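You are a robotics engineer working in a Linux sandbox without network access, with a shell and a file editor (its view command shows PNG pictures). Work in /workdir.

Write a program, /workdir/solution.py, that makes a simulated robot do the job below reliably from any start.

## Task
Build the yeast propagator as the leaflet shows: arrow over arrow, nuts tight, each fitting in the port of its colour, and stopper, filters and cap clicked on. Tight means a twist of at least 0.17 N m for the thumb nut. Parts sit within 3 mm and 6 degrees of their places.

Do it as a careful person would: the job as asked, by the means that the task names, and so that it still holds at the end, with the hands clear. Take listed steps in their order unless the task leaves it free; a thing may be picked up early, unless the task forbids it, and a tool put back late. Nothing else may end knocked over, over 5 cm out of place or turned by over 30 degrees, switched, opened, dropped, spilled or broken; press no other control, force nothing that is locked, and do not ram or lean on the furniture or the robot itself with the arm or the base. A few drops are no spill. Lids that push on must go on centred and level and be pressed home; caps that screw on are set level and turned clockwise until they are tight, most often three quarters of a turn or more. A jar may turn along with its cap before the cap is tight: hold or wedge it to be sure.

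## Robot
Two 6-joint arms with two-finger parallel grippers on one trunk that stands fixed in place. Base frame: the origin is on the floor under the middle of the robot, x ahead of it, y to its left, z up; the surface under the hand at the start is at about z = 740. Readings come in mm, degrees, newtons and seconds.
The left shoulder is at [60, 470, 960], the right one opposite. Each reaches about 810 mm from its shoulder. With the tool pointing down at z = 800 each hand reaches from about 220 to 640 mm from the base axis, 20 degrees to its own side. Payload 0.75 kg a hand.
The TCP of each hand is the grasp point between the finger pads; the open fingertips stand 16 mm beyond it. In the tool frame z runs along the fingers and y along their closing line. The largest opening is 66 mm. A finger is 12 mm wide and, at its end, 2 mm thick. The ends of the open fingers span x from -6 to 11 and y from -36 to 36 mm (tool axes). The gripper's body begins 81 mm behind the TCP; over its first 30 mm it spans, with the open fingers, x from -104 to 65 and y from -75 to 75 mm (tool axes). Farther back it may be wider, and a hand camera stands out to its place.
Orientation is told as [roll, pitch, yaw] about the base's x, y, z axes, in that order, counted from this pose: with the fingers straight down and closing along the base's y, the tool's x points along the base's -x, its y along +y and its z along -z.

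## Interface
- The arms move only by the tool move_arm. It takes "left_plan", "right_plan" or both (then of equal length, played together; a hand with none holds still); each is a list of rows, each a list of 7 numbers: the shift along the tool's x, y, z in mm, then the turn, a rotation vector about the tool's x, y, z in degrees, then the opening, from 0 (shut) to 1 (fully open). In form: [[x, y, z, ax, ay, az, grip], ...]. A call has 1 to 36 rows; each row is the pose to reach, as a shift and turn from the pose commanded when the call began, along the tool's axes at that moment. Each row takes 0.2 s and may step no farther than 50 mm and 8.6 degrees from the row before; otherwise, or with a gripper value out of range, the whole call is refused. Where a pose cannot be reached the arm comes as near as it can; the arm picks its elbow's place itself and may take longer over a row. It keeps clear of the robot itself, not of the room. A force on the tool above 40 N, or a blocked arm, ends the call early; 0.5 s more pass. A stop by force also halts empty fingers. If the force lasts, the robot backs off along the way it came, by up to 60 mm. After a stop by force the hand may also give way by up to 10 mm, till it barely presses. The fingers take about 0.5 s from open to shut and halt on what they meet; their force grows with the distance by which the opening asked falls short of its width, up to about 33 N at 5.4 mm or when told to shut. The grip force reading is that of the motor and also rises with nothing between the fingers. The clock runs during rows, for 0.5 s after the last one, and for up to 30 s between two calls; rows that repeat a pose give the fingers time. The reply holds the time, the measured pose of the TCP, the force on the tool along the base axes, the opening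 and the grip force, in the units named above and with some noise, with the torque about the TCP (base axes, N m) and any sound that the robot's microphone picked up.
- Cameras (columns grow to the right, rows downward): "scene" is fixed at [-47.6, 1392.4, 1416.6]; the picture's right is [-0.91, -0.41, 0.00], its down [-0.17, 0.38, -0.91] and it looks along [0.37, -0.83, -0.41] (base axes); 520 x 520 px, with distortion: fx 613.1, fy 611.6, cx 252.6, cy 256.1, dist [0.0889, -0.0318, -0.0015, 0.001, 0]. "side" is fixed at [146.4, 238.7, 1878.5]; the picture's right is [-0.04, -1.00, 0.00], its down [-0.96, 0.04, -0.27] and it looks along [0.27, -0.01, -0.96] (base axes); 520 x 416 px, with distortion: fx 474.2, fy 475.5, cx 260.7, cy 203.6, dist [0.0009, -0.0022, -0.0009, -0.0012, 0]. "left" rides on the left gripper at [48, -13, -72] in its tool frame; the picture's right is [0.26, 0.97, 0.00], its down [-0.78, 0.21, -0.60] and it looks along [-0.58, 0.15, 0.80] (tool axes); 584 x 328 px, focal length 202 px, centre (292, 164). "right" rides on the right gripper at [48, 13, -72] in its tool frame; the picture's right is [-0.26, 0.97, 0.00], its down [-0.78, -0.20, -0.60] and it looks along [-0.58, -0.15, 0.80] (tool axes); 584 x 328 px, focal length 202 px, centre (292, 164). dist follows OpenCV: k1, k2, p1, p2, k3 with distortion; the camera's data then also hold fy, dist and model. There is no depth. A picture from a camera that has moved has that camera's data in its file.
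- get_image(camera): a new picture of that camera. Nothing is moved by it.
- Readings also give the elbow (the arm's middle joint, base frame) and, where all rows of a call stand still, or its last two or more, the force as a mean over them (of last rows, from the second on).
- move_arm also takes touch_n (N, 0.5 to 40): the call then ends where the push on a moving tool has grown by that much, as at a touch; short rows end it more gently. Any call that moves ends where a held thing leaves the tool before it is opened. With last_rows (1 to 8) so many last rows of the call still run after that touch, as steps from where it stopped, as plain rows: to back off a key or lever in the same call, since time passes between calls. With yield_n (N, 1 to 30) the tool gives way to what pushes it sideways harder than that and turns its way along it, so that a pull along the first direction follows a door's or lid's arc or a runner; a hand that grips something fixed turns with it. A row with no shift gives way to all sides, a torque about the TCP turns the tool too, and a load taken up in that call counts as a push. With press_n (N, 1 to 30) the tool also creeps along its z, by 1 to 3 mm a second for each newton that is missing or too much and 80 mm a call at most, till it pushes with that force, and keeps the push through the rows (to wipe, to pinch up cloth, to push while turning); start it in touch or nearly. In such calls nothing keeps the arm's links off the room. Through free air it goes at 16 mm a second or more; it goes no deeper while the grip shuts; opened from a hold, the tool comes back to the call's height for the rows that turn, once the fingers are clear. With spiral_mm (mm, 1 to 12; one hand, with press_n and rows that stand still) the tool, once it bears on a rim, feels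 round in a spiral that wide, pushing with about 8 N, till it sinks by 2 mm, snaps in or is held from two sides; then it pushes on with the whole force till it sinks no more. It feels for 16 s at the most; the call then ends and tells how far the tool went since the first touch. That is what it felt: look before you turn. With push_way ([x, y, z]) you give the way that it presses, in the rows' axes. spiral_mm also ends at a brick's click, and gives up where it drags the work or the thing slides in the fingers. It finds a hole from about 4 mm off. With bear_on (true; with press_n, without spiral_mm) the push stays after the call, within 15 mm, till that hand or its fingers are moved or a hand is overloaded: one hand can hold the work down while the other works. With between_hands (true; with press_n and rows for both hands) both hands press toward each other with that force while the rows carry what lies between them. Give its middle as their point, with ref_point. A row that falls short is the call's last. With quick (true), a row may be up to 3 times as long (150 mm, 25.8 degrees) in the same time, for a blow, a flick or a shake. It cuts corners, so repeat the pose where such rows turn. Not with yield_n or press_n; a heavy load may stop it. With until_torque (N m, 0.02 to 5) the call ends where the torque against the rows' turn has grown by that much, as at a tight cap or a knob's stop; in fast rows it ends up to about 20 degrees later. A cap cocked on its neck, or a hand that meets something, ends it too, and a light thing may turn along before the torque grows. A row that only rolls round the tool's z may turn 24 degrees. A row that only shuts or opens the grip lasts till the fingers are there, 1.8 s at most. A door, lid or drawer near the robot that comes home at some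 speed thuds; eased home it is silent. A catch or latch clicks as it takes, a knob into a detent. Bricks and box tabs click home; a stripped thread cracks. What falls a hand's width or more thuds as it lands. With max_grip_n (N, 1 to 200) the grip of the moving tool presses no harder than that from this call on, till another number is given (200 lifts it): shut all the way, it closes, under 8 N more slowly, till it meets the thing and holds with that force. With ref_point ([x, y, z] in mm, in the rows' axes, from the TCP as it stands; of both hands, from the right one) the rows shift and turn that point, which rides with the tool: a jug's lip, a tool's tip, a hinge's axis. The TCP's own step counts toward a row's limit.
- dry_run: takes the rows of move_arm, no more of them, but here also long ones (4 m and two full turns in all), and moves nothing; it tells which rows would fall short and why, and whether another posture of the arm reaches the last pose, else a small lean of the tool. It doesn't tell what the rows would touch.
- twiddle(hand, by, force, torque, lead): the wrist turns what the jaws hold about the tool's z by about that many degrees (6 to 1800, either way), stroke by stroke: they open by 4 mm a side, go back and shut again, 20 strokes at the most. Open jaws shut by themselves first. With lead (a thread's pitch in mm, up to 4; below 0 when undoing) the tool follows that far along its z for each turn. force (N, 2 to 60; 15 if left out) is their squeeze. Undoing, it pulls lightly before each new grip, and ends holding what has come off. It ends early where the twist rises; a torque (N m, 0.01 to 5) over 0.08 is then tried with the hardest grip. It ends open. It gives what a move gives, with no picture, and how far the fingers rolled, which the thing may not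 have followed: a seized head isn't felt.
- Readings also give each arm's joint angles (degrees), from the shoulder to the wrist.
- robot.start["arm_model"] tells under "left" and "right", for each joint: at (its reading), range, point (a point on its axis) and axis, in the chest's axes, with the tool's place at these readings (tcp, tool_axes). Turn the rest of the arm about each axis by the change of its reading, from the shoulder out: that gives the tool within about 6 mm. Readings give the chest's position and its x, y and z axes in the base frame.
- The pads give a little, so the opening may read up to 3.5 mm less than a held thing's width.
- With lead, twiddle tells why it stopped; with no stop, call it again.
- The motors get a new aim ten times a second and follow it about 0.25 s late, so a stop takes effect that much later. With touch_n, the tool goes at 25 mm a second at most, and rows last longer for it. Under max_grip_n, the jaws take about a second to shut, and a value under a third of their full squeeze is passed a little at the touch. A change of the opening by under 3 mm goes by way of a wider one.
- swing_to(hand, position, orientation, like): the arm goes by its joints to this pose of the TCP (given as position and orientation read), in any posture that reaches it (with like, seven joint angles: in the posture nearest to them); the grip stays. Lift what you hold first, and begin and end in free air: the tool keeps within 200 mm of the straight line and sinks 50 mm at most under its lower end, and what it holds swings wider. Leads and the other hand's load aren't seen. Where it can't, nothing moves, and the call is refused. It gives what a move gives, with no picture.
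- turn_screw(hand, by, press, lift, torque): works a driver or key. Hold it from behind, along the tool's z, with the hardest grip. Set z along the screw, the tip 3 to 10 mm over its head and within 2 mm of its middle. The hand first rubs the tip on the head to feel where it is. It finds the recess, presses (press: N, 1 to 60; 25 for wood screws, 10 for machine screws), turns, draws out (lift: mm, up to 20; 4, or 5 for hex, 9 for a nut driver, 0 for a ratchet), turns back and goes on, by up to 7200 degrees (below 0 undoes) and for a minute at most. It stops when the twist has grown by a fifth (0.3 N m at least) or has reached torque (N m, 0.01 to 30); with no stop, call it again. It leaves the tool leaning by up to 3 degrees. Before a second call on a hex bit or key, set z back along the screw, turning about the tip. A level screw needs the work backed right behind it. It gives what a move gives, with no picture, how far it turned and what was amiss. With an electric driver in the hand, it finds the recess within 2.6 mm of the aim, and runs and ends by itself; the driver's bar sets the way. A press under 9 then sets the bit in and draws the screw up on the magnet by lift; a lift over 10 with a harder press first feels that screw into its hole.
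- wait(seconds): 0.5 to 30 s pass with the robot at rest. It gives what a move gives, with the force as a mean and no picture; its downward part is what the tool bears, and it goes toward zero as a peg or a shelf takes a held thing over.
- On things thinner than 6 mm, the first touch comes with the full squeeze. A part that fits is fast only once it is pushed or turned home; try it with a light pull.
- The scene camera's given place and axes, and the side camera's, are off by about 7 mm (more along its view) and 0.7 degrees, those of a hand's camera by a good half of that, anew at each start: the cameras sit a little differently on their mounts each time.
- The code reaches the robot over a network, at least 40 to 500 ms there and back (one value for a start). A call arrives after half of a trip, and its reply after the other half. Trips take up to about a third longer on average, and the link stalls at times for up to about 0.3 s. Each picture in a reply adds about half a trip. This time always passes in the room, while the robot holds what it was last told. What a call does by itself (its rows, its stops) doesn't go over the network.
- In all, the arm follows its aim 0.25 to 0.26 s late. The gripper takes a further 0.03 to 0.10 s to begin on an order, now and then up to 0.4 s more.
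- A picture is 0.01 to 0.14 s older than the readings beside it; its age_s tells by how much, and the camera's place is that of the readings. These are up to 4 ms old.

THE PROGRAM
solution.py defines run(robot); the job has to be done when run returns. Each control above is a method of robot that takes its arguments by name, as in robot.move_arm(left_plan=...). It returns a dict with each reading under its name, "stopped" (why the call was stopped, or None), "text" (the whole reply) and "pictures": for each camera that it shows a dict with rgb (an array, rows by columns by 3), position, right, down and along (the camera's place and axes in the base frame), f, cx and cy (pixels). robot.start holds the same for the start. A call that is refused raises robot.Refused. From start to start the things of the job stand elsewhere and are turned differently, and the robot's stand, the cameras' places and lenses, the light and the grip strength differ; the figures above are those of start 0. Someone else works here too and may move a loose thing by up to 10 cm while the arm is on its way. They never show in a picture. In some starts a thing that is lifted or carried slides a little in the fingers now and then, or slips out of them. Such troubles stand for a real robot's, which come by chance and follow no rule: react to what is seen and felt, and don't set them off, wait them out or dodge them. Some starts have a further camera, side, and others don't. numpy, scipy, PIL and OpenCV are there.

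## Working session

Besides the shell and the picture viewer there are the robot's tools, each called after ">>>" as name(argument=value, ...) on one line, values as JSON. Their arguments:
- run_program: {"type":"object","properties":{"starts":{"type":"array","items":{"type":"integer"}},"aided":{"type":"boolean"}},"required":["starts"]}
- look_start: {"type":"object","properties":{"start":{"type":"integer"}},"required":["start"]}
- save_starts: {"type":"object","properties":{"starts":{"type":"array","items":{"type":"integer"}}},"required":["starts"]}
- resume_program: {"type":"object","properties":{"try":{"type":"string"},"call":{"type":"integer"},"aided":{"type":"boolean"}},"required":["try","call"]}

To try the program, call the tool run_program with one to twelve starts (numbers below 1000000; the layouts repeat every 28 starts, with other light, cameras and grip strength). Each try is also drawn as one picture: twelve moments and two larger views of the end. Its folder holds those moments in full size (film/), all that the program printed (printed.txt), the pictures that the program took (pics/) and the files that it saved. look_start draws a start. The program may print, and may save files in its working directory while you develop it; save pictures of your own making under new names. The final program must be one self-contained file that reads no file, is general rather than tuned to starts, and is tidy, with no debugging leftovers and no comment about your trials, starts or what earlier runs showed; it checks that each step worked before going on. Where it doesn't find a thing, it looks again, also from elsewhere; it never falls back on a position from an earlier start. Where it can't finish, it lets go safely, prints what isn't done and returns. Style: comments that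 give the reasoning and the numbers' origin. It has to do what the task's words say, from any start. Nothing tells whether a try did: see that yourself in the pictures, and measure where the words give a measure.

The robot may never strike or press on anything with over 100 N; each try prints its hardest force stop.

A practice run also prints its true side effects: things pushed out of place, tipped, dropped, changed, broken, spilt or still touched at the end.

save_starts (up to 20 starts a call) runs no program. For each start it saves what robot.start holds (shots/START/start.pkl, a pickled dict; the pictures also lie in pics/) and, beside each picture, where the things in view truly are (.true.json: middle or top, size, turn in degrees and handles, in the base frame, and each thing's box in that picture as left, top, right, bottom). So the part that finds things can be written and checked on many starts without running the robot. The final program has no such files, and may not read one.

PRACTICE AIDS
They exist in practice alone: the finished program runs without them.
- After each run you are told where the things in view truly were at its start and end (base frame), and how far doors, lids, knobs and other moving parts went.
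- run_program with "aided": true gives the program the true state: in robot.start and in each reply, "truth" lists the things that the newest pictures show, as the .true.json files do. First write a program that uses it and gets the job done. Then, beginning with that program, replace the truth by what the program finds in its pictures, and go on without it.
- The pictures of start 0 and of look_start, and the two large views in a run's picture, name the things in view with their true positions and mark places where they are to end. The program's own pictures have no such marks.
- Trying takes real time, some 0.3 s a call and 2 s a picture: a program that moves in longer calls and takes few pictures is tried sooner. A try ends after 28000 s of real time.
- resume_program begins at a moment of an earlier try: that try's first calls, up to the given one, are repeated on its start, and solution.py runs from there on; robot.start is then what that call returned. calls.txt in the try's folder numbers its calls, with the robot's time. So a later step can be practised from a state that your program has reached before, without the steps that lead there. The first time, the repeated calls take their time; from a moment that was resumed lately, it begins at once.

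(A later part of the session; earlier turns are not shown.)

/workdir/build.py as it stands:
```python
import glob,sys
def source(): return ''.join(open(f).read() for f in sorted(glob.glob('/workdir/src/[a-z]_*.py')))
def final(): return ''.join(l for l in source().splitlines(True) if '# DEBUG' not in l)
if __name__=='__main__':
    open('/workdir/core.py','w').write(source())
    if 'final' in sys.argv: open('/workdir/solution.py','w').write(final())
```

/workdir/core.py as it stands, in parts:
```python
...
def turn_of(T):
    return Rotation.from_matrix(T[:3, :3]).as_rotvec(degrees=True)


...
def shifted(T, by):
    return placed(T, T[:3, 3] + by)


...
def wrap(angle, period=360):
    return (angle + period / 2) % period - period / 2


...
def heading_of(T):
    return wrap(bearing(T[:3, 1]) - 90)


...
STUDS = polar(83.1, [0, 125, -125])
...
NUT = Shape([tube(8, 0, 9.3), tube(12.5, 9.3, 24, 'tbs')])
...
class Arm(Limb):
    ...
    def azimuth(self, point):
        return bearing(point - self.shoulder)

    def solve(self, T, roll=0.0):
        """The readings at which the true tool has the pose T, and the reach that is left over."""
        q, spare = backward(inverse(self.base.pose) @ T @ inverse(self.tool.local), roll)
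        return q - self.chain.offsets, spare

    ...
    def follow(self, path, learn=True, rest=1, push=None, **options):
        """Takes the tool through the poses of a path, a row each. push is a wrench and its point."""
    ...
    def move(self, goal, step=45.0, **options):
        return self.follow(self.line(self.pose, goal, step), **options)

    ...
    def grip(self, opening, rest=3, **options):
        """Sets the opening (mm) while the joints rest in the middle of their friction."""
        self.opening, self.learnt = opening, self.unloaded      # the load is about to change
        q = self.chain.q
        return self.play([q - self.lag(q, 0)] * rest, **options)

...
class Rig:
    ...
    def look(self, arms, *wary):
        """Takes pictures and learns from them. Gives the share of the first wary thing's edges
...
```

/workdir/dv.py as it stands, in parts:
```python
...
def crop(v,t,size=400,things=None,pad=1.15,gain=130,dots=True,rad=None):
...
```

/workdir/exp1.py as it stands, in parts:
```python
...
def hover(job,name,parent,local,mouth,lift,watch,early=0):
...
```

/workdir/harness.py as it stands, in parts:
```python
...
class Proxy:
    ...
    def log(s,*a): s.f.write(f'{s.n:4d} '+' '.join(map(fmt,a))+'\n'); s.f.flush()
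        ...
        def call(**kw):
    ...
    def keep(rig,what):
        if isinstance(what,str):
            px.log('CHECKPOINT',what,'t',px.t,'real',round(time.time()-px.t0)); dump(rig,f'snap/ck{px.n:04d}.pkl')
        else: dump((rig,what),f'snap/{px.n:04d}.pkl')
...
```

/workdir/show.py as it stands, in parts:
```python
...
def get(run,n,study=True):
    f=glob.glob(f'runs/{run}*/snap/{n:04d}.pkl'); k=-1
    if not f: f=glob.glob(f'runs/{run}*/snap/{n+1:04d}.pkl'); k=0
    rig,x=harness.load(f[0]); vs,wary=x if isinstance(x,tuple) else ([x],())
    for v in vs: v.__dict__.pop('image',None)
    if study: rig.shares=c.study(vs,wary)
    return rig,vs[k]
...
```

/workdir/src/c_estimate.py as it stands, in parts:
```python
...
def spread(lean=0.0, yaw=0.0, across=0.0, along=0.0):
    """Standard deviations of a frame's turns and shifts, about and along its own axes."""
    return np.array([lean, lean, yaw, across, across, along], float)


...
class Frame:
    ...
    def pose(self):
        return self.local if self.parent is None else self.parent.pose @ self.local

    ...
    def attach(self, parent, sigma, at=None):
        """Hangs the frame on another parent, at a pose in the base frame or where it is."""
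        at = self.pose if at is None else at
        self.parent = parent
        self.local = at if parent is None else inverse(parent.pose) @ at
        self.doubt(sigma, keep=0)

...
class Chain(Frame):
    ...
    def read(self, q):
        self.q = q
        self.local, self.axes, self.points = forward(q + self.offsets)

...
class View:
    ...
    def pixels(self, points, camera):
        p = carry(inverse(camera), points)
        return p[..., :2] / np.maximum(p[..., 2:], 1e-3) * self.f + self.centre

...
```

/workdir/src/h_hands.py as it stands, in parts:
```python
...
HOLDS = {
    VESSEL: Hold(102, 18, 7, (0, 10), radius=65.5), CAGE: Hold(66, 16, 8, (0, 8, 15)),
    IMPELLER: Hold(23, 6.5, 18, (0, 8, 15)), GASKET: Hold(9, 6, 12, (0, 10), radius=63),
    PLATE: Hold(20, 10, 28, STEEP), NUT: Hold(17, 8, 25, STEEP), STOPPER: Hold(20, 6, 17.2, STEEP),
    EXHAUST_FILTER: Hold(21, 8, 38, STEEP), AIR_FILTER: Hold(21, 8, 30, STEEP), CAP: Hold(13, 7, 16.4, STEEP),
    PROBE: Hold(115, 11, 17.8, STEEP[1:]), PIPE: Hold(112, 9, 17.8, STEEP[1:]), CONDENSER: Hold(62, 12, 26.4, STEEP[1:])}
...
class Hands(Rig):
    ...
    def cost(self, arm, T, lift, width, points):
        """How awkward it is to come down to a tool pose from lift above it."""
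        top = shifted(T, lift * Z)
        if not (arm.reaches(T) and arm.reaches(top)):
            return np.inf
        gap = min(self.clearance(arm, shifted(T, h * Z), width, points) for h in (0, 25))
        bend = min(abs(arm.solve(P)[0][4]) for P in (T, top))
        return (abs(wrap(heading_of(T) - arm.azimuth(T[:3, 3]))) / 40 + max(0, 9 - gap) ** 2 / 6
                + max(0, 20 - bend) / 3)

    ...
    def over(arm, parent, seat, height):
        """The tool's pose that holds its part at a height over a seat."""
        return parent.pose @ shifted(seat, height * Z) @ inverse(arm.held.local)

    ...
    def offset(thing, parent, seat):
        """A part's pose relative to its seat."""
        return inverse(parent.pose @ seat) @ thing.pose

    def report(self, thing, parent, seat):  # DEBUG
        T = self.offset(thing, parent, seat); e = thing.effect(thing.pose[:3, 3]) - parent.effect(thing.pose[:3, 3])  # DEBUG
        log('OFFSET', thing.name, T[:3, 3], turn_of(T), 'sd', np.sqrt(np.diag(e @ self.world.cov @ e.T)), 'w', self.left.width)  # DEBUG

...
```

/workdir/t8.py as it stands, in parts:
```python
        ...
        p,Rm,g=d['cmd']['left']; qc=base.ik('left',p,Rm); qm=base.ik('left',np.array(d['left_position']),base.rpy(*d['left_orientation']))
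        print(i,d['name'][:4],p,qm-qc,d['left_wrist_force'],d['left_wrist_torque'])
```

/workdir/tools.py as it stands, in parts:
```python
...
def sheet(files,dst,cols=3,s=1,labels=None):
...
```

>>> resume_program(try="014_start0", call=127)

```text
start 0: the program ran to its end; ended at 351 s after 83 calls; force stops 0; side effects: none; picture: runs/015_start0/film.png
truly, at the start (base frame, mm): propagator stand middle [506.0, 259.0, 821.0], turned -90.0 degrees; culture vessel middle [353.0, 445.0, 792.0], turned -90.0 degrees; baffle cage middle [323.0, 101.0, 782.0], turned -88.0 degrees; impeller middle [338.0, -29.0, 754.0], turned -86.0 degrees; impeller middle [332.0, -107.0, 754.0], turned -102.0 degrees; vessel gasket middle [344.0, 644.0, 746.0], turned -73.0 degrees; head plate middle [559.0, 513.0, 754.0], turned -85.0 degrees; acidity probe middle [573.0, 93.0, 820.0], turned -77.0 degrees; oxygen probe middle [584.0, 48.0, 820.0], turned -77.0 degrees; temperature probe middle [594.0, 3.0, 820.0], turned -77.0 degrees; air pipe middle [604.0, -42.0, 815.0], turned -77.0 degrees; sample pipe middle [615.0, -87.0, 815.0], turned -77.0 degrees; exhaust condenser middle [625.0, -131.0, 867.0], turned -77.0 degrees; thumb nut middle [422.0, 12.0, 752.0], turned 7.0 degrees; thumb nut middle [422.0, -76.0, 752.0], turned -9.0 degrees; thumb nut middle [501.0, -220.0, 752.0], turned 8.0 degrees
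truly, at the end (base frame, mm): propagator stand middle [506.0, 259.0, 821.0], turned -90.0 degrees; culture vessel middle [507.0, 260.0, 826.0], turned -121.0 degrees; baffle cage middle [507.0, 261.0, 821.0], turned -92.0 degrees; impeller middle [507.0, 261.0, 805.0], turned -31.0 degrees; impeller middle [508.0, 261.0, 833.0], turned -40.0 degrees; vessel gasket middle [507.0, 259.0, 877.0], turned -123.0 degrees; head plate middle [507.0, 259.0, 897.0], turned -90.0 degrees; acidity probe middle [573.0, 93.0, 820.0], turned -77.0 degrees; oxygen probe middle [584.0, 48.0, 820.0], turned -77.0 degrees; temperature probe middle [594.0, 3.0, 820.0], turned -77.0 degrees; air pipe middle [604.0, -42.0, 815.0], turned -77.0 degrees; sample pipe middle [615.0, -87.0, 815.0], turned -77.0 degrees; exhaust condenser middle [625.0, -131.0, 867.0], turned -77.0 degrees; thumb nut middle [422.0, 12.0, 752.0], turned 7.0 degrees; thumb nut middle [422.0, -76.0, 752.0], turned -9.0 degrees; thumb nut middle [501.0, -220.0, 752.0], turned 8.0 degrees
```

```bash
cd /workdir; ./lg 015 | grep -v -E "travel|watch"
```

```text
 128 follow right [290. -330. 1080.] off [-0.69 -0.58 0.01] F [3.4 2.5 1.4]
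 128 choose left impeller 2 [inf inf 2.37]
 129 follow left [336.39 -99.91 842.96] off [-1.12 -1.04 0.97] F [-6.1 11.0 -0.4]
 130 look l impeller 2:0.81
 131 follow left [338.72 -104.51 797.96] off [1.84 -1.17 4.21] F [-0.5 1.2 1.6]
 132 look l impeller 2:0.76
 133 follow left [338.72 -104.47 772.96] off [0.16 2.76 -3.21] F [3.5 -5.1 8.2]
 134 follow left [338.72 -104.47 772.96] off [-0.9 1.7 -3.2] F [-6.3 11.9 5.9]
 135 follow left [338.72 -104.47 772.96] off [-0.81 1.8 -2.97] F [1.4 -1.3 2.5]
 136 closed left impeller 2 16.7 33.4 at [-3.15 0.09 -2.46]
 137 follow left [338.2 -102.17 809.79] off [1.16 0.01 2.46] F [5.6 -10.8 -2.5]
 138 look l impeller 2:0.69
 138 inhand [-0.45 -2.32 -4.43] [-0.06 -1. -0.04]
 138 seat impeller 2 2.82
 139 follow left [509.06 266.61 912.72] off [-1.58 2.45 -4.01] F [-0.1 -0.1 1.3]
 140 follow right [427.41 128.71 955.] off [-1.2 0.49 -0.51] F [-5.3 -7.7 -0.5]
 142 look lr impeller 2:0.51
 142 OFFSET impeller 2 [-2.45 -2.39 60.49] [-1.2 0.51 0.26] sd [0.26 0.54 0.27 0.58 0.17 0.37] w 16.7
 143 follow left [509.04 266.56 899.69] off [-0.17 0.87 0.03] F [1.1 -0.2 2.6]
 145 look lr impeller 2:0.45
 145 OFFSET impeller 2 [-0.73 0. 52.33] [-0.44 0. 0.15] sd [0.25 0.51 0.26 0.56 0.16 0.35] w 16.7
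 146 follow left [509.01 266.52 891.74] off [-0.27 0.66 -0.52] F [1.7 -1.0 2.5]
 148 look lr impeller 2:0.49
 148 OFFSET impeller 2 [-0.36 -0.26 44.03] [-0.17 -0.07 0.04] sd [0.24 0.49 0.25 0.53 0.14 0.33] w 16.7
 149 follow left [509.15 266.47 879.64] off [0.95 0.57 0.39] F [0.8 -0.3 1.4]
 149 OFFSET impeller 2 [-0.52 0.89 32.38] [-0.12 -0.08 0.05] sd [0.24 0.49 0.25 0.54 0.18 0.35] w 16.7
 150 follow left [509.23 266.4 844.64] off [1.42 -0.2 3.49] F [-1.8 0.5 8.9]
 150 OFFSET impeller 2 [0.35 1.61 0.5] [0.37 -0.24 -0.12] sd [0.24 0.49 0.25 0.57 0.25 0.39] w 16.7
 152 look lr impeller 2:0.41
 152 OFFSET impeller 2 [0.73 1.63 0.6] [0.13 -0.19 -0.02] sd [0.23 0.53 0.24 0.54 0.13 0.34] w 16.7
 154 follow left [509.96 264.63 892.89] off [1.16 -0.85 1.8] F [0.3 0.4 -3.5]
 156 look lr impeller 2:0.63 impeller 1:0.33
 156 OFFSET impeller 2 [-0.61 1.84 0.73] [0.29 0.19 -5.02] sd [0.41 0.37 0.32 0.28 0.19 0.36] w 26.6
 156 CHECKPOINT impeller 2 t 261.2 real 37
 157 follow right [290. -330. 1080.] off [-0.41 -1.24 0.35] F [2.8 1.6 2.1]
 157 choose left gasket [4.17 4.71 5.43 5.95]
 158 follow left [308.28 699.54 829.] off [-0.74 -0.42 -0.01] F [0.4 0.6 1.9]
 159 look l gasket:0.96
 160 follow left [308.25 699.54 784.] off [-0.01 -0.36 -0.45] F [0.8 0.7 2.6]
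 161 look l gasket:0.98
 162 follow left [308.25 699.6 759.] off [-0.23 0.78 0.38] F [-0.9 -0.7 1.9]
 163 closed left gasket 10.5 33.1 at [0.89 -63.64 0.64]
 164 follow left [308.42 700.63 809.5] off [0.37 -0.56 0.28] F [0.3 -0.6 -3.6]
 165 look l gasket:1.0
 165 inhand [-0.9 -0.26 1.05] [0.31 0.07 0.27]
 165 seat gasket 6.14
 166 follow left [525.42 326.15 928.05] off [-1.71 -1.38 -0.95] F [1.1 -0.8 1.7]
 167 follow right [427.4 128.7 955.] off [-0.16 0.31 -0.91] F [-5.1 -7.6 0.5]
 169 look lr gasket:0.87
 169 OFFSET gasket [0.07 1.78 34.79] [-0.09 -0.4 0.05] sd [0.1 0.13 0.6 0.12 0.1 0.11] w 10.5
 170 follow left [525.27 326.21 915.13] off [-0.41 0.46 -1.31] F [0.2 -0.7 2.3]
 172 look lr gasket:0.86
 172 OFFSET gasket [0.65 -0.04 23.01] [0.19 -0.5 -0.02] sd [0.09 0.12 0.62 0.11 0.08 0.1] w 10.5
 173 follow left [525.26 326.21 907.14] off [0.04 0.43 -0.35] F [0.7 -0.1 1.8]
 175 look lr gasket:0.88
 175 OFFSET gasket [-0.07 -0.49 15.66] [-0.12 -0.06 0.01] sd [0.09 0.13 0.64 0.11 0.08 0.1] w 10.5
 176 follow left [525.2 326.22 895.21] off [0.11 0.42 0.46] F [-0.9 0.4 4.9]
 176 OFFSET gasket [0.33 -0.34 4.32] [-0.13 -0.04 -0.09] sd [0.09 0.13 0.64 0.16 0.14 0.16] w 10.5
 177 follow left [525.2 326.22 888.21] off [1.33 0.16 7.39] F [-0.9 0.2 16.7]
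 177 OFFSET gasket [-0.81 -1.22 4.25] [-0.42 0.37 -0.07] sd [0.1 0.13 0.64 0.17 0.15 0.17] w 10.5
 179 look lr gasket:0.89
 179 OFFSET gasket [-1.23 -1.21 4.57] [-0.49 0.33 -0.02] sd [0.09 0.14 0.66 0.11 0.08 0.1] w 10.5
 181 follow left [525.35 326.05 940.83] off [1.04 -0.01 0.83] F [0.7 -0.9 -2.9]
 183 look lr gasket:0.88
 183 OFFSET gasket [-0.11 -0.19 1.03] [-0.01 0.04 0.02] sd [0.11 0.14 2.02 0.12 0.09 0.12] w 21.3
 183 CHECKPOINT gasket t 307.4 real 73
 184 follow right [290. -330. 1080.] off [0.28 0.43 -0.21] F [3.3 2.0 1.8]
 184 choose left head plate [0.63]
 185 follow left [565.23 519.33 836.] off [-0.06 1.51 -2.83] F [1.6 0.0 2.2]
 186 look l head plate:0.98
 187 follow left [564.78 518.82 791.] off [-1.76 -0.05 -0.44] F [2.8 1.0 1.7]
 188 look l head plate:0.94
 189 follow left [564.8 519.01 766.] off [0.62 0.4 -0.48] F [0.4 0.0 1.9]
 190 closed left head plate 27.3 33.0 at [0.62 -0.26 -0.57]
 191 follow left [565.43 519.21 815.43] off [-3.29 -0.57 -7.27] F [1.0 -0.3 -9.0]
 192 look l head plate:0.94
 192 inhand [0.83 -0.2 -0.1] [0.12 -0.16 0.03]
 192 seat head plate 0.37
 193 follow left [514.67 264.43 953.9] off [-3.48 1. -9.38] F [-7.8 3.8 -6.5]
 194 follow right [427.4 128.72 955.] off [0.67 -0.28 1.27] F [-3.6 -6.2 0.0]
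 196 look lr head plate:0.8 impeller 2:0.17 impeller 1:0.26
 196 OFFSET head plate [-3.36 1.29 35.72] [0.59 1.19 0.] sd [0.06 0.08 0.07 0.21 0.22 0.15] w 27.3
 197 follow left [514.67 264.43 940.91] off [-0.13 0.29 -0.35] F [1.1 -0.7 -2.1]
 199 look lr head plate:0.83 impeller 2:0.25 impeller 1:0.4
 199 OFFSET head plate [0.02 0.15 32.04] [0.16 0.06 -0.] sd [0.05 0.08 0.07 0.19 0.19 0.13] w 27.3
 200 follow left [514.67 264.43 932.91] off [-0.68 -0.07 0.19] F [0.3 -0.8 -0.6]
 202 look lr head plate:0.82 impeller 2:0.23 impeller 1:0.34
 202 OFFSET head plate [-0.22 -0.12 24.5] [0.01 0.05 0.15] sd [0.05 0.08 0.07 0.18 0.17 0.13] w 27.3
 203 follow left [514.67 264.43 920.91] off [0.38 0.02 -1.] F [-0.6 0.8 -2.5]
 203 OFFSET head plate [0.28 0. 11.01] [-0.02 0.2 0.11] sd [0.06 0.08 0.07 0.21 0.2 0.17] w 27.3
 204 follow left [514.67 264.43 902.91] off [0.81 -0.02 6.37] F [-1.4 0.6 12.5]
 204 OFFSET head plate [0.92 -0.02 0.36] [-0.01 -0.22 -0.12] sd [0.06 0.08 0.07 0.23 0.23 0.21] w 27.3
 206 look lr head plate:0.83 impeller 1:0.36
 206 OFFSET head plate [1.19 -0.33 0.75] [-0.05 0. -0.12] sd [0.05 0.08 0.07 0.15 0.16 0.14] w 27.3
 208 follow left [515.24 264.51 954.55] off [0.14 0.29 2.12] F [0.0 0.0 -3.2]
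 210 look lr head plate:0.84 impeller 1:0.24
 210 OFFSET head plate [0.91 -0.43 0.79] [-0.14 -0.01 -0.03] sd [0.09 0.1 0.11 0.16 0.16 0.14] w 37.2
 210 CHECKPOINT head plate t 350.2 real 108
 210 END t 350.2 real 108
```

```bash
cd /workdir; python - <<'E'
p='src/h_hands.py'; s=open(p).read()
s=s.replace('''        bend = min(abs(arm.solve(P)[0][4]) for P in (T, top))
        return (abs(wrap(heading_of(T) - arm.azimuth(T[:3, 3]))) / 40 + max(0, 9 - gap) ** 2 / 6
                + max(0, 20 - bend) / 3)''','''        (q, spare), (q_top, _) = arm.solve(T), arm.solve(top)
        # A straight elbow or wrist makes the arm imprecise.
        return (abs(wrap(heading_of(T) - arm.azimuth(T[:3, 3]))) / 40 + max(0, 9 - gap) ** 2 / 6
                + max(0, 30 - spare) ** 2 / 50 + max(0, 20 - min(abs(q[4]), abs(q_top[4]))) / 3)''')
open(p,'w').write(s)
E
python build.py
cat > exp2.py <<'E'
from exp1 import *
def show(job,tag):
    r=job.reply; c.log(tag,job.left.pose[:3,3],heading_of(job.left.pose),'F',r['left_wrist_force'],'T',r['left_wrist_torque'],'w',r['left_grip_width'],r['left_grasp_force'],r['stopped'])
def main(robot,job):
    P=job.parts; plate=P['head plate']
    HOLDS[NUT].tilts=(0,)
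    t,arm,seat=hover(job,'nut 2',plate,pose(STUDS[1]+6.2*Z),13,45,170)
    for h in (10,7,4,1,-2):
        arm.move(job.over(arm,plate,seat,h),3,learn=False); job.report(t,plate,seat)
        if job.offset(t,plate,seat)[2,3]>h+3: break
    job.look(job.both,t)
    c.keep(job,'on stud')
    for k in range(5):
        job.call('twiddle',hand='left',by=360,force=20,torque=0.25,lead=1.0); show(job,'twiddle')
        robot.get_image(camera='right')
        if 'tight' in job.reply['text'] or 'rose' in job.reply['text']: break
E
cat > solution.py <<'E'
import sys; sys.path.insert(0,'/workdir')
import harness, exp2
def run(robot): harness.run(robot,exp2.main,('015_start0',210))
E
```

```text
(no output)
```

>>> resume_program(try="015_start0", call=210)

```text
start 0: the program ran to its end; ended at 565 s after 38 calls; force stops 0; side effects: none; picture: runs/016_start0/film.png
truly, at the start (base frame, mm): propagator stand middle [506.0, 259.0, 821.0], turned -90.0 degrees; culture vessel middle [353.0, 445.0, 792.0], turned -90.0 degrees; baffle cage middle [323.0, 101.0, 782.0], turned -88.0 degrees; impeller middle [338.0, -29.0, 754.0], turned -86.0 degrees; impeller middle [332.0, -107.0, 754.0], turned -102.0 degrees; vessel gasket middle [344.0, 644.0, 746.0], turned -73.0 degrees; head plate middle [559.0, 513.0, 754.0], turned -85.0 degrees; acidity probe middle [573.0, 93.0, 820.0], turned -77.0 degrees; oxygen probe middle [584.0, 48.0, 820.0], turned -77.0 degrees; temperature probe middle [594.0, 3.0, 820.0], turned -77.0 degrees; air pipe middle [604.0, -42.0, 815.0], turned -77.0 degrees; sample pipe middle [615.0, -87.0, 815.0], turned -77.0 degrees; exhaust condenser middle [625.0, -131.0, 867.0], turned -77.0 degrees; thumb nut middle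 [422.0, 12.0, 752.0], turned 7.0 degrees; thumb nut middle [422.0, -76.0, 752.0], turned -9.0 degrees; thumb nut middle [501.0, -220.0, 752.0], turned 8.0 degrees
truly, at the end (base frame, mm): propagator stand middle [506.0, 260.0, 821.0], turned -90.0 degrees; culture vessel middle [507.0, 261.0, 826.0], turned -121.0 degrees; baffle cage middle [507.0, 261.0, 821.0], turned -92.0 degrees; impeller middle [507.0, 262.0, 805.0], turned -31.0 degrees; impeller middle [508.0, 261.0, 833.0], turned -40.0 degrees; vessel gasket middle [507.0, 259.0, 877.0], turned -123.0 degrees; head plate middle [507.0, 259.0, 897.0], turned -90.0 degrees; acidity probe middle [573.0, 93.0, 820.0], turned -77.0 degrees; oxygen probe middle [584.0, 48.0, 820.0], turned -77.0 degrees; temperature probe middle [594.0, 3.0, 820.0], turned -77.0 degrees; air pipe middle [604.0, -42.0, 815.0], turned -77.0 degrees; sample pipe middle [615.0, -87.0, 815.0], turned -77.0 degrees; exhaust condenser middle [625.0, -131.0, 867.0], turned -77.0 degrees; thumb nut middle [458.0, 327.0, 902.0], turned 38.0 degrees; thumb nut middle [422.0, -76.0, 752.0], turned -9.0 degrees; thumb nut middle [501.0, -220.0, 752.0], turned 8.0 degrees
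```

```bash
cd /workdir; W=400 ./lg 016 | grep -v -E "travel|watch"; tail -8 runs/016_start0/calls.txt
```

```text
 211 follow right [290. -330. 1080.] off [-0.81 -0.17 -1.66] F [2.6 1.7 1.0]
 211 choose left nut 2 [5.7]
 212 follow left [429.76 14.27 835.] off [-2.3 -0.06 -2.32] F [-8.1 9.7 -0.5]
 213 look l nut 2:0.93
 214 follow left [429.62 14.32 790.] off [-2.77 3.86 -7.66] F [-6.5 7.2 1.9]
 215 look l nut 2:0.96
 216 follow left [429.65 14.28 765.] off [-0.99 1.94 -2.13] F [-1.9 2.2 2.1]
 217 follow left [429.65 14.28 765.] off [-0.37 2.44 -2.74] F [-8.1 10.4 1.9]
 218 follow left [429.65 14.28 765.] off [0.89 -0.49 2.77] F [0.3 0.0 3.3]
 219 closed left nut 2 23.8 32.7 at [0.23 -0.32 1.13]
 220 follow left [430.03 14.36 811.15] off [1.45 -1.83 2.49] F [2.0 -2.9 -3.1]
 221 look l nut 2:0.91
 221 inhand [-0.45 0.59 1.76] [-0.03 0.15 0.23]
 221 seat nut 2 0.01
 222 follow left [467.35 331.35 954.58] off [-1.28 1.36 -0.32] F [1.3 1.0 2.2]
 223 follow right [427.41 128.74 955.] off [-0.15 -0.63 -0.21] F [-4.7 -7.6 0.2]
 225 look lr nut 2:0.78 impeller 1:0.25
 225 OFFSET nut 2 [0.53 -2.15 36.6] [-0.37 0.07 0.22] sd [0.26 0.31 0.33 0.19 0.15 0.26] w 23.8
 226 follow left [467.38 331.18 941.7] off [0.22 0.51 0.33] F [0.7 -0.5 2.9]
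 228 look lr nut 2:0.87 impeller 1:0.23
 228 OFFSET nut 2 [-0.25 -0.06 25.76] [-0.36 -0.14 0.27] sd [0.24 0.3 0.33 0.17 0.13 0.22] w 23.8
 229 follow left [467.4 331.17 933.68] off [0.04 0.32 0.32] F [0.7 -0.1 1.9]
 231 look lr nut 2:0.88 impeller 1:0.24
 231 OFFSET nut 2 [-0.19 -0.15 17.54] [-0.18 0.06 0.26] sd [0.23 0.29 0.33 0.16 0.12 0.23] w 23.8
 232 follow left [467.39 331.14 926.72] off [-0.07 -0.3 0.03] F [1.8 0.4 2.6]
 232 OFFSET nut 2 [0.28 0.16 10.04] [-0.1 -0.19 -0.31] sd [0.23 0.29 0.33 0.19 0.15 0.25] w 23.8
 233 follow left [467.39 331.14 923.72] off [0.14 0.53 2.12] F [5.0 -2.4 6.4]
 233 OFFSET nut 2 [-0.52 -0.37 9.11] [0.04 0.28 -0.09] sd [0.23 0.29 0.33 0.21 0.17 0.26] w 23.8
 234 follow left [467.39 331.13 920.72] off [-0.93 0.81 -0.09] F [0.2 0.7 5.9]
 234 OFFSET nut 2 [0.41 -1.21 3.91] [-0.09 -0.05 -0.07] sd [0.23 0.29 0.33 0.22 0.18 0.27] w 23.8
 235 follow left [467.39 331.12 917.72] off [-0.71 0.93 2.82] F [-0.8 0.2 13.7]
 235 OFFSET nut 2 [0.17 -1.14 3.82] [0.05 -0.07 -0.17] sd [0.23 0.29 0.33 0.22 0.19 0.27] w 23.8
 236 follow left [467.39 331.12 914.72] off [-0.6 0.94 5.73] F [-3.5 2.0 17.7]
 236 OFFSET nut 2 [0.05 -1.05 3.73] [0.13 -0.01 -0.17] sd [0.23 0.29 0.33 0.22 0.19 0.27] w 23.8
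 238 look lr nut 2:0.89 impeller 1:0.28
 238 CHECKPOINT on stud t 398.1 real 38
 239 TEXT twiddle fingers rolled: 360.0 | strokes: 6
 239 twiddle [462.22 332.75 921.64] -138.44 F [0.5 -0.5 1.0] T [0.04 0.15 0.01] w 57.7 0.0 None
 241 TEXT twiddle fingers rolled: 360.0 | strokes: 3
 241 twiddle [463.52 333.88 921.32] -138.04 F [-1.1 -0.2 0.1] T [0.01 0.1 0.0] w 37.7 0.1 None
 243 TEXT twiddle fingers rolled: 360.0 | strokes: 3
 243 twiddle [462.03 332.45 920.34] -137.94 F [1.2 -0.4 -0.4] T [0.02 -0.11 -0.07] w 37.7 0.1 None
 245 TEXT twiddle fingers rolled: 360.0 | strokes: 3
 245 twiddle [464.2 334.09 918.58] -140.71 F [-0.1 -1.3 0.3] T [0.07 0.15 0.0] w 57.6 0.1 None
 247 TEXT twiddle fingers rolled: 360.0 | strokes: 3
 247 twiddle [460.54 333.01 913.49] -140.4 F [-0.1 -0.7 -1.3] T [-0.1 -0.13 0.02] w 36.9 0.1 None
 248 END t 564.5 real 249
241 476.1 s twiddle
242 476.3 s get_image
243 503.2 s twiddle
244 503.4 s get_image
245 536.5 s twiddle
246 536.8 s get_image
247 564.5 s twiddle
248 564.7 s get_image
```

```bash
cd /workdir; ls runs/016_start0/pics/*.png | tail -8; python - <<'E'
from show import *
rig,v=get('016_start0',238); t=rig.parts['nut 2']; u=v.pixels(t.middle,v.arm.camera.pose).astype(int); print(u)
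fs=sorted(glob.glob('runs/016_start0/pics/*right.png'))[-6:]
ims=[cv2.resize(cv2.imread(f)[u[1]-32:u[1]+32,u[0]-32:u[0]+32],(380,380),interpolation=cv2.INTER_CUBIC) for f in fs]
rig,v=get('016_start0',237); ims.append(crop(v,rig.parts['nut 2'],380,pad=1.6,dots=False))
rig,v=get('016_start0',215); ims.append(crop(v,rig.parts['nut 2'],380,pad=1.6,dots=False))
sheet(ims,'v/a.png',4)
E
```

```text
runs/016_start0/pics/273_right.png
runs/016_start0/pics/279_left.png
runs/016_start0/pics/280_right.png
runs/016_start0/pics/283_right.png
runs/016_start0/pics/286_right.png
runs/016_start0/pics/289_right.png
runs/016_start0/pics/292_right.png
runs/016_start0/pics/294_right.png
[337 126]
```

View /workdir/v/a.png

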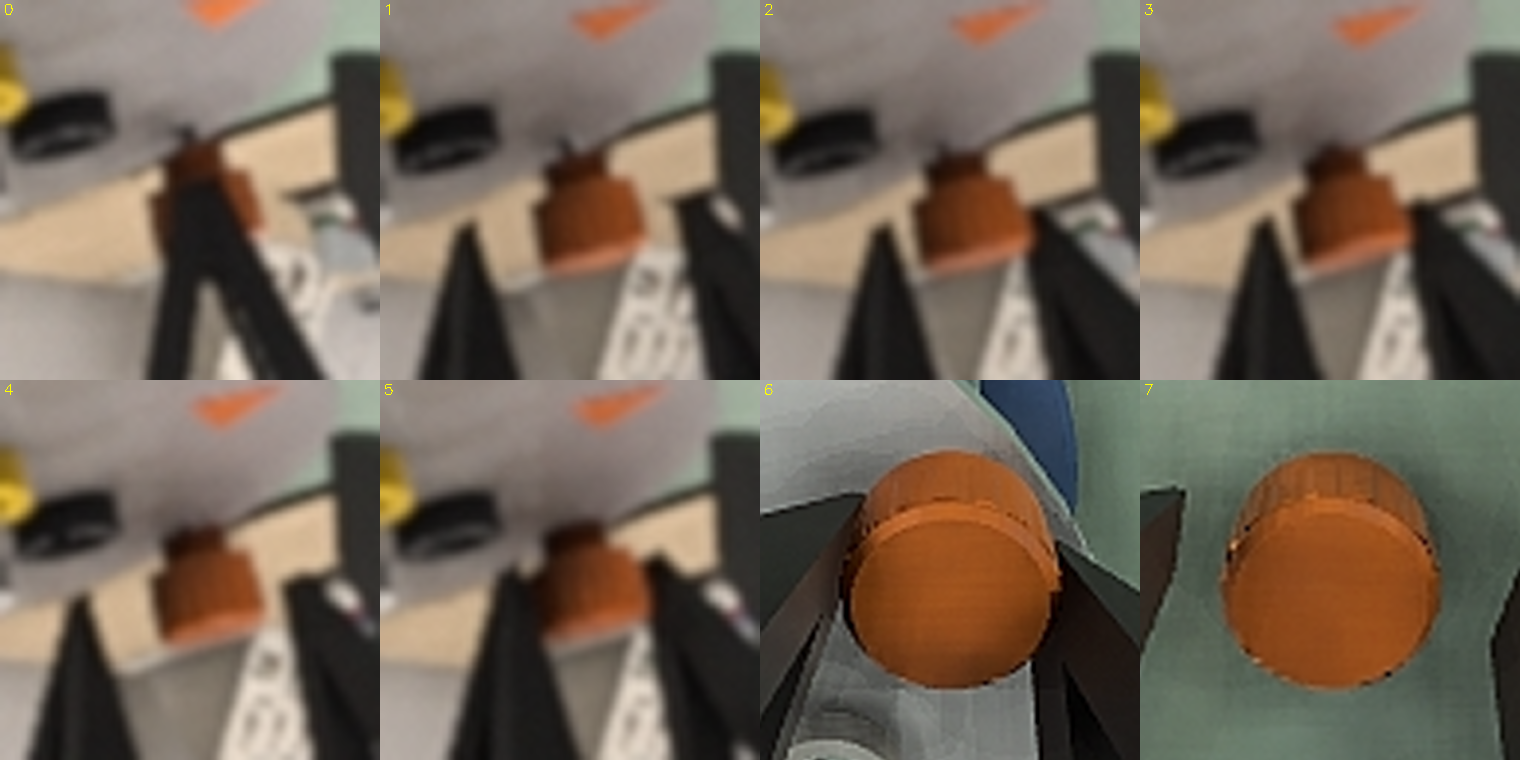

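```bash
cd /workdir; cat > exp2.py <<'E'
from exp1 import *
def show(job,tag,*a):
    r=job.reply; c.log(tag,*a,'z',job.left.pose[2,3],'F',r['left_wrist_force'],'T',r['left_wrist_torque'][2],'w',r['left_grip_width'],r['stopped'])
def main(robot,job):
    P=job.parts; plate=P['head plate']; arm=job.left; t=arm.held; hold=arm.hold
    seat=pose(STUDS[1]+6.2*Z)
    z=job.offset(t,plate,seat)[2,3]
    az=arm.azimuth(arm.pose[:3,3])
    def tool(h,z): return plate.pose@shifted(seat,z*Z)@hold.tool(h-turn_of(plate.pose)[2],0)
    h=heading_of(arm.pose); total=0
    for stroke in range(9):
        while h>az-110:
            hs=np.linspace(h,h-55,8)[1:]; h=hs[-1]; total+=55
            arm.follow([tool(x,z-2) for x in hs],learn=False)
            lag=wrap(heading_of(arm.pose)-h); show(job,'turn',total,'lag',lag,(arm.pose-tool(h,z))[:3,3])
        arm.grip(hold.width+10)
        if arm.held: t.attach(plate,spread(.3,0,.3,1),plate.pose@shifted(seat,z*Z)); arm.held=None; t.play=spread(2,0,1,3)
        hs=np.linspace(h,az+110,30)[1:]; h=hs[-1]
        arm.follow([tool(x,z) for x in hs])
        job.look(job.both,t); job.report(t,plate,seat); z=job.offset(t,plate,seat)[2,3]
        arm.grip(0,rest=4)
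        if lag>2: 
            if job.__dict__.get('once'): break
            job.once=1
E
sed -i "s/('015_start0',210)/('016_start0',238)/" solution.py
```

```text
(no output)
```

>>> resume_program(try="016_start0", call=238)

```text
start 0: the program ran to its end; ended at 590 s after 88 calls; force stops 0; side effects: yp nut0 is still touched; picture: runs/017_start0/film.png
truly, at the start (base frame, mm): propagator stand middle [506.0, 259.0, 821.0], turned -90.0 degrees; culture vessel middle [353.0, 445.0, 792.0], turned -90.0 degrees; baffle cage middle [323.0, 101.0, 782.0], turned -88.0 degrees; impeller middle [338.0, -29.0, 754.0], turned -86.0 degrees; impeller middle [332.0, -107.0, 754.0], turned -102.0 degrees; vessel gasket middle [344.0, 644.0, 746.0], turned -73.0 degrees; head plate middle [559.0, 513.0, 754.0], turned -85.0 degrees; acidity probe middle [573.0, 93.0, 820.0], turned -77.0 degrees; oxygen probe middle [584.0, 48.0, 820.0], turned -77.0 degrees; temperature probe middle [594.0, 3.0, 820.0], turned -77.0 degrees; air pipe middle [604.0, -42.0, 815.0], turned -77.0 degrees; sample pipe middle [615.0, -87.0, 815.0], turned -77.0 degrees; exhaust condenser middle [625.0, -131.0, 867.0], turned -77.0 degrees; thumb nut middle [422.0, 12.0, 752.0], turned 7.0 degrees; thumb nut middle [422.0, -76.0, 752.0], turned -9.0 degrees; thumb nut middle [501.0, -220.0, 752.0], turned 8.0 degrees
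truly, at the end (base frame, mm): propagator stand middle [506.0, 259.0, 821.0], turned -90.0 degrees; culture vessel middle [506.0, 261.0, 826.0], turned -121.0 degrees; baffle cage middle [507.0, 261.0, 821.0], turned -92.0 degrees; impeller middle [507.0, 261.0, 805.0], turned -31.0 degrees; impeller middle [508.0, 261.0, 833.0], turned -40.0 degrees; head plate middle [506.0, 259.0, 897.0], turned -90.0 degrees; acidity probe middle [573.0, 93.0, 820.0], turned -77.0 degrees; oxygen probe middle [584.0, 48.0, 820.0], turned -77.0 degrees; temperature probe middle [594.0, 3.0, 820.0], turned -77.0 degrees; air pipe middle [604.0, -42.0, 815.0], turned -77.0 degrees; sample pipe middle [615.0, -87.0, 815.0], turned -77.0 degrees; exhaust condenser middle [625.0, -131.0, 867.0], turned -77.0 degrees; thumb nut middle [458.0, 327.0, 902.0], turned -26.0 degrees; thumb nut middle [422.0, -76.0, 752.0], turned -9.0 degrees; thumb nut middle [501.0, -220.0, 752.0], turned 8.0 degrees; air filter middle [473.0, 116.0, 756.0], turned -108.0 degrees
```

```bash
cd /workdir; ./lg 017 | grep -v -E "travel|watch|follow|look" | sed 's/ sd .*//'
```

```text
 239 turn 55 lag 0.41 [-0.71 -0.08 0.86] z 920.2 F [1.7 0.1 3.9] T 0.09 w 23.7 None
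 240 turn 110 lag 0.15 [-1.63 0.18 0.66] z 920.01 F [2.1 -1.2 3.9] T 0.05 w 23.7 None
 245 OFFSET nut 2 [-0.63 0.49 4.81] [-0.07 -0.31 0.]
 247 turn 165 lag 0.36 [-1.01 0.77 -0.02] z 919.77 F [-11.3 3.5 4.7] T 0.05 w 24.0 None
 248 turn 220 lag 0.51 [-1.26 0.94 -0.25] z 919.54 F [-1.0 0.4 0.4] T 0.03 w 24.0 None
 249 turn 275 lag 0.34 [-0.9 1.38 -0.43] z 919.36 F [4.7 -1.8 1.0] T 0.03 w 24.0 None
 250 turn 330 lag 0.28 [-0.63 1.22 -0.41] z 919.38 F [1.4 -1.1 0.5] T 0.04 w 24.0 None
 255 OFFSET nut 2 [-0.64 0.51 4.3] [0.02 -0.32 0.]
 257 turn 385 lag 0.15 [-1.08 0.55 1.15] z 920.45 F [-10.7 2.3 5.3] T 0.02 w 23.8 None
 258 turn 440 lag 0.52 [-1.63 1.24 1.14] z 920.45 F [-5.8 2.0 0.1] T 0.05 w 23.8 None
 259 turn 495 lag 0.04 [-1.07 1.58 0.95] z 920.26 F [5.2 -1.7 2.4] T 0.02 w 23.8 None
 260 turn 550 lag 0.68 [-0.5 1.32 0.66] z 919.98 F [5.2 -1.5 0.3] T 0.07 w 23.8 None
 265 OFFSET nut 2 [-0.61 0.47 3.82] [0.07 -0.31 0.]
 267 turn 605 lag 0.06 [-1.04 0.66 1.52] z 920.37 F [-10.1 3.0 5.2] T 0.03 w 23.7 None
 268 turn 660 lag 0.41 [-1.2 1.14 1.19] z 920.04 F [-2.6 0.5 5.0] T 0.04 w 23.7 None
 269 turn 715 lag 0.14 [-0.94 1.39 1.21] z 920.06 F [5.1 -1.8 1.5] T 0.01 w 23.7 None
 270 turn 770 lag 0.68 [-0.56 1.42 1.13] z 919.98 F [5.3 -1.4 1.1] T 0.06 w 23.7 None
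 275 OFFSET nut 2 [-0.56 0.45 3.27] [0.1 -0.31 0.]
 277 turn 825 lag 0.06 [-1.36 0.37 1.58] z 919.88 F [-9.5 4.0 5.7] T 0.02 w 23.6 None
 278 turn 880 lag 0.62 [-1.5 1.24 1.23] z 919.54 F [-5.8 1.6 0.7] T 0.07 w 23.6 None
 279 turn 935 lag 0.15 [-1.33 1.78 0.96] z 919.27 F [4.3 -1.3 2.1] T 0.04 w 23.6 None
 280 turn 990 lag 0.39 [-0.36 1.63 0.98] z 919.29 F [5.1 -2.3 0.3] T 0.03 w 23.6 None
 285 OFFSET nut 2 [-0.55 0.45 2.71] [0.13 -0.34 0.]
 287 turn 1045 lag 0.26 [-1.06 0.8 1.74] z 919.48 F [-10.6 2.8 6.7] T 0.01 w 23.8 None
 288 turn 1100 lag 0.32 [-1.19 1.15 1.42] z 919.17 F [-3.7 2.4 3.3] T 0.04 w 23.8 None
 289 turn 1155 lag 0.65 [-0.94 1.39 1.23] z 918.97 F [2.0 -1.1 1.1] T 0.08 w 23.8 None
 290 turn 1210 lag 0.39 [-0.66 1.24 1.06] z 918.81 F [5.7 -1.4 2.1] T 0.05 w 23.8 None
 295 OFFSET nut 2 [-0.53 0.48 1.98] [0.13 -0.41 0.]
 297 turn 1265 lag -0.03 [-0.84 0.82 1.78] z 918.79 F [-11.6 2.7 5.5] T 0.01 w 23.4 None
 298 turn 1320 lag 0.33 [-0.99 1.08 1.86] z 918.88 F [-2.1 0.5 3.0] T 0.08 w 23.4 None
 299 turn 1375 lag 0.36 [-1.02 1.32 1.39] z 918.41 F [3.2 -0.4 0.9] T 0.04 w 23.4 None
 300 turn 1430 lag 0.49 [-1.04 1.15 1.31] z 918.33 F [4.7 -0.7 0.8] T 0.08 w 23.4 None
 305 OFFSET nut 2 [-0.53 0.49 1.38] [0.13 -0.37 0.]
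 307 turn 1485 lag 0.27 [-0.37 1. 1.05] z 917.47 F [-9.0 3.7 6.0] T 0.01 w 23.4 None
 308 turn 1540 lag 0.23 [-0.78 0.87 0.95] z 917.38 F [-3.1 0.9 1.6] T 0.06 w 23.4 None
 309 turn 1595 lag 0.47 [-1. 0.91 1.] z 917.43 F [6.5 -2.0 -0.7] T 0.02 w 23.4 None
 310 turn 1650 lag 0.4 [-1.04 0.94 0.7] z 917.13 F [7.4 -2.9 0.7] T 0.02 w 23.4 None
 315 OFFSET nut 2 [-0.56 0.49 0.77] [0.11 -0.36 0.]
 317 turn 1705 lag 0.28 [-1.22 0.39 1.89] z 917.7 F [-8.2 3.1 6.7] T 0.03 w 23.8 None
 318 turn 1760 lag 0.73 [-1.48 1.36 1.74] z 917.56 F [-5.3 1.4 2.4] T 0.03 w 23.7 None
 319 turn 1815 lag 0.76 [-1.11 2.11 1.57] z 917.39 F [5.3 -2.0 2.1] T 0.05 w 23.7 None
 320 turn 1870 lag 0.6 [-0.43 1.56 1.2] z 917.03 F [3.6 -1.2 -0.2] T 0.05 w 23.7 None
 325 OFFSET nut 2 [-0.55 0.47 0.16] [0.09 -0.34 0.]
 326 END t 589.8 real 361
```

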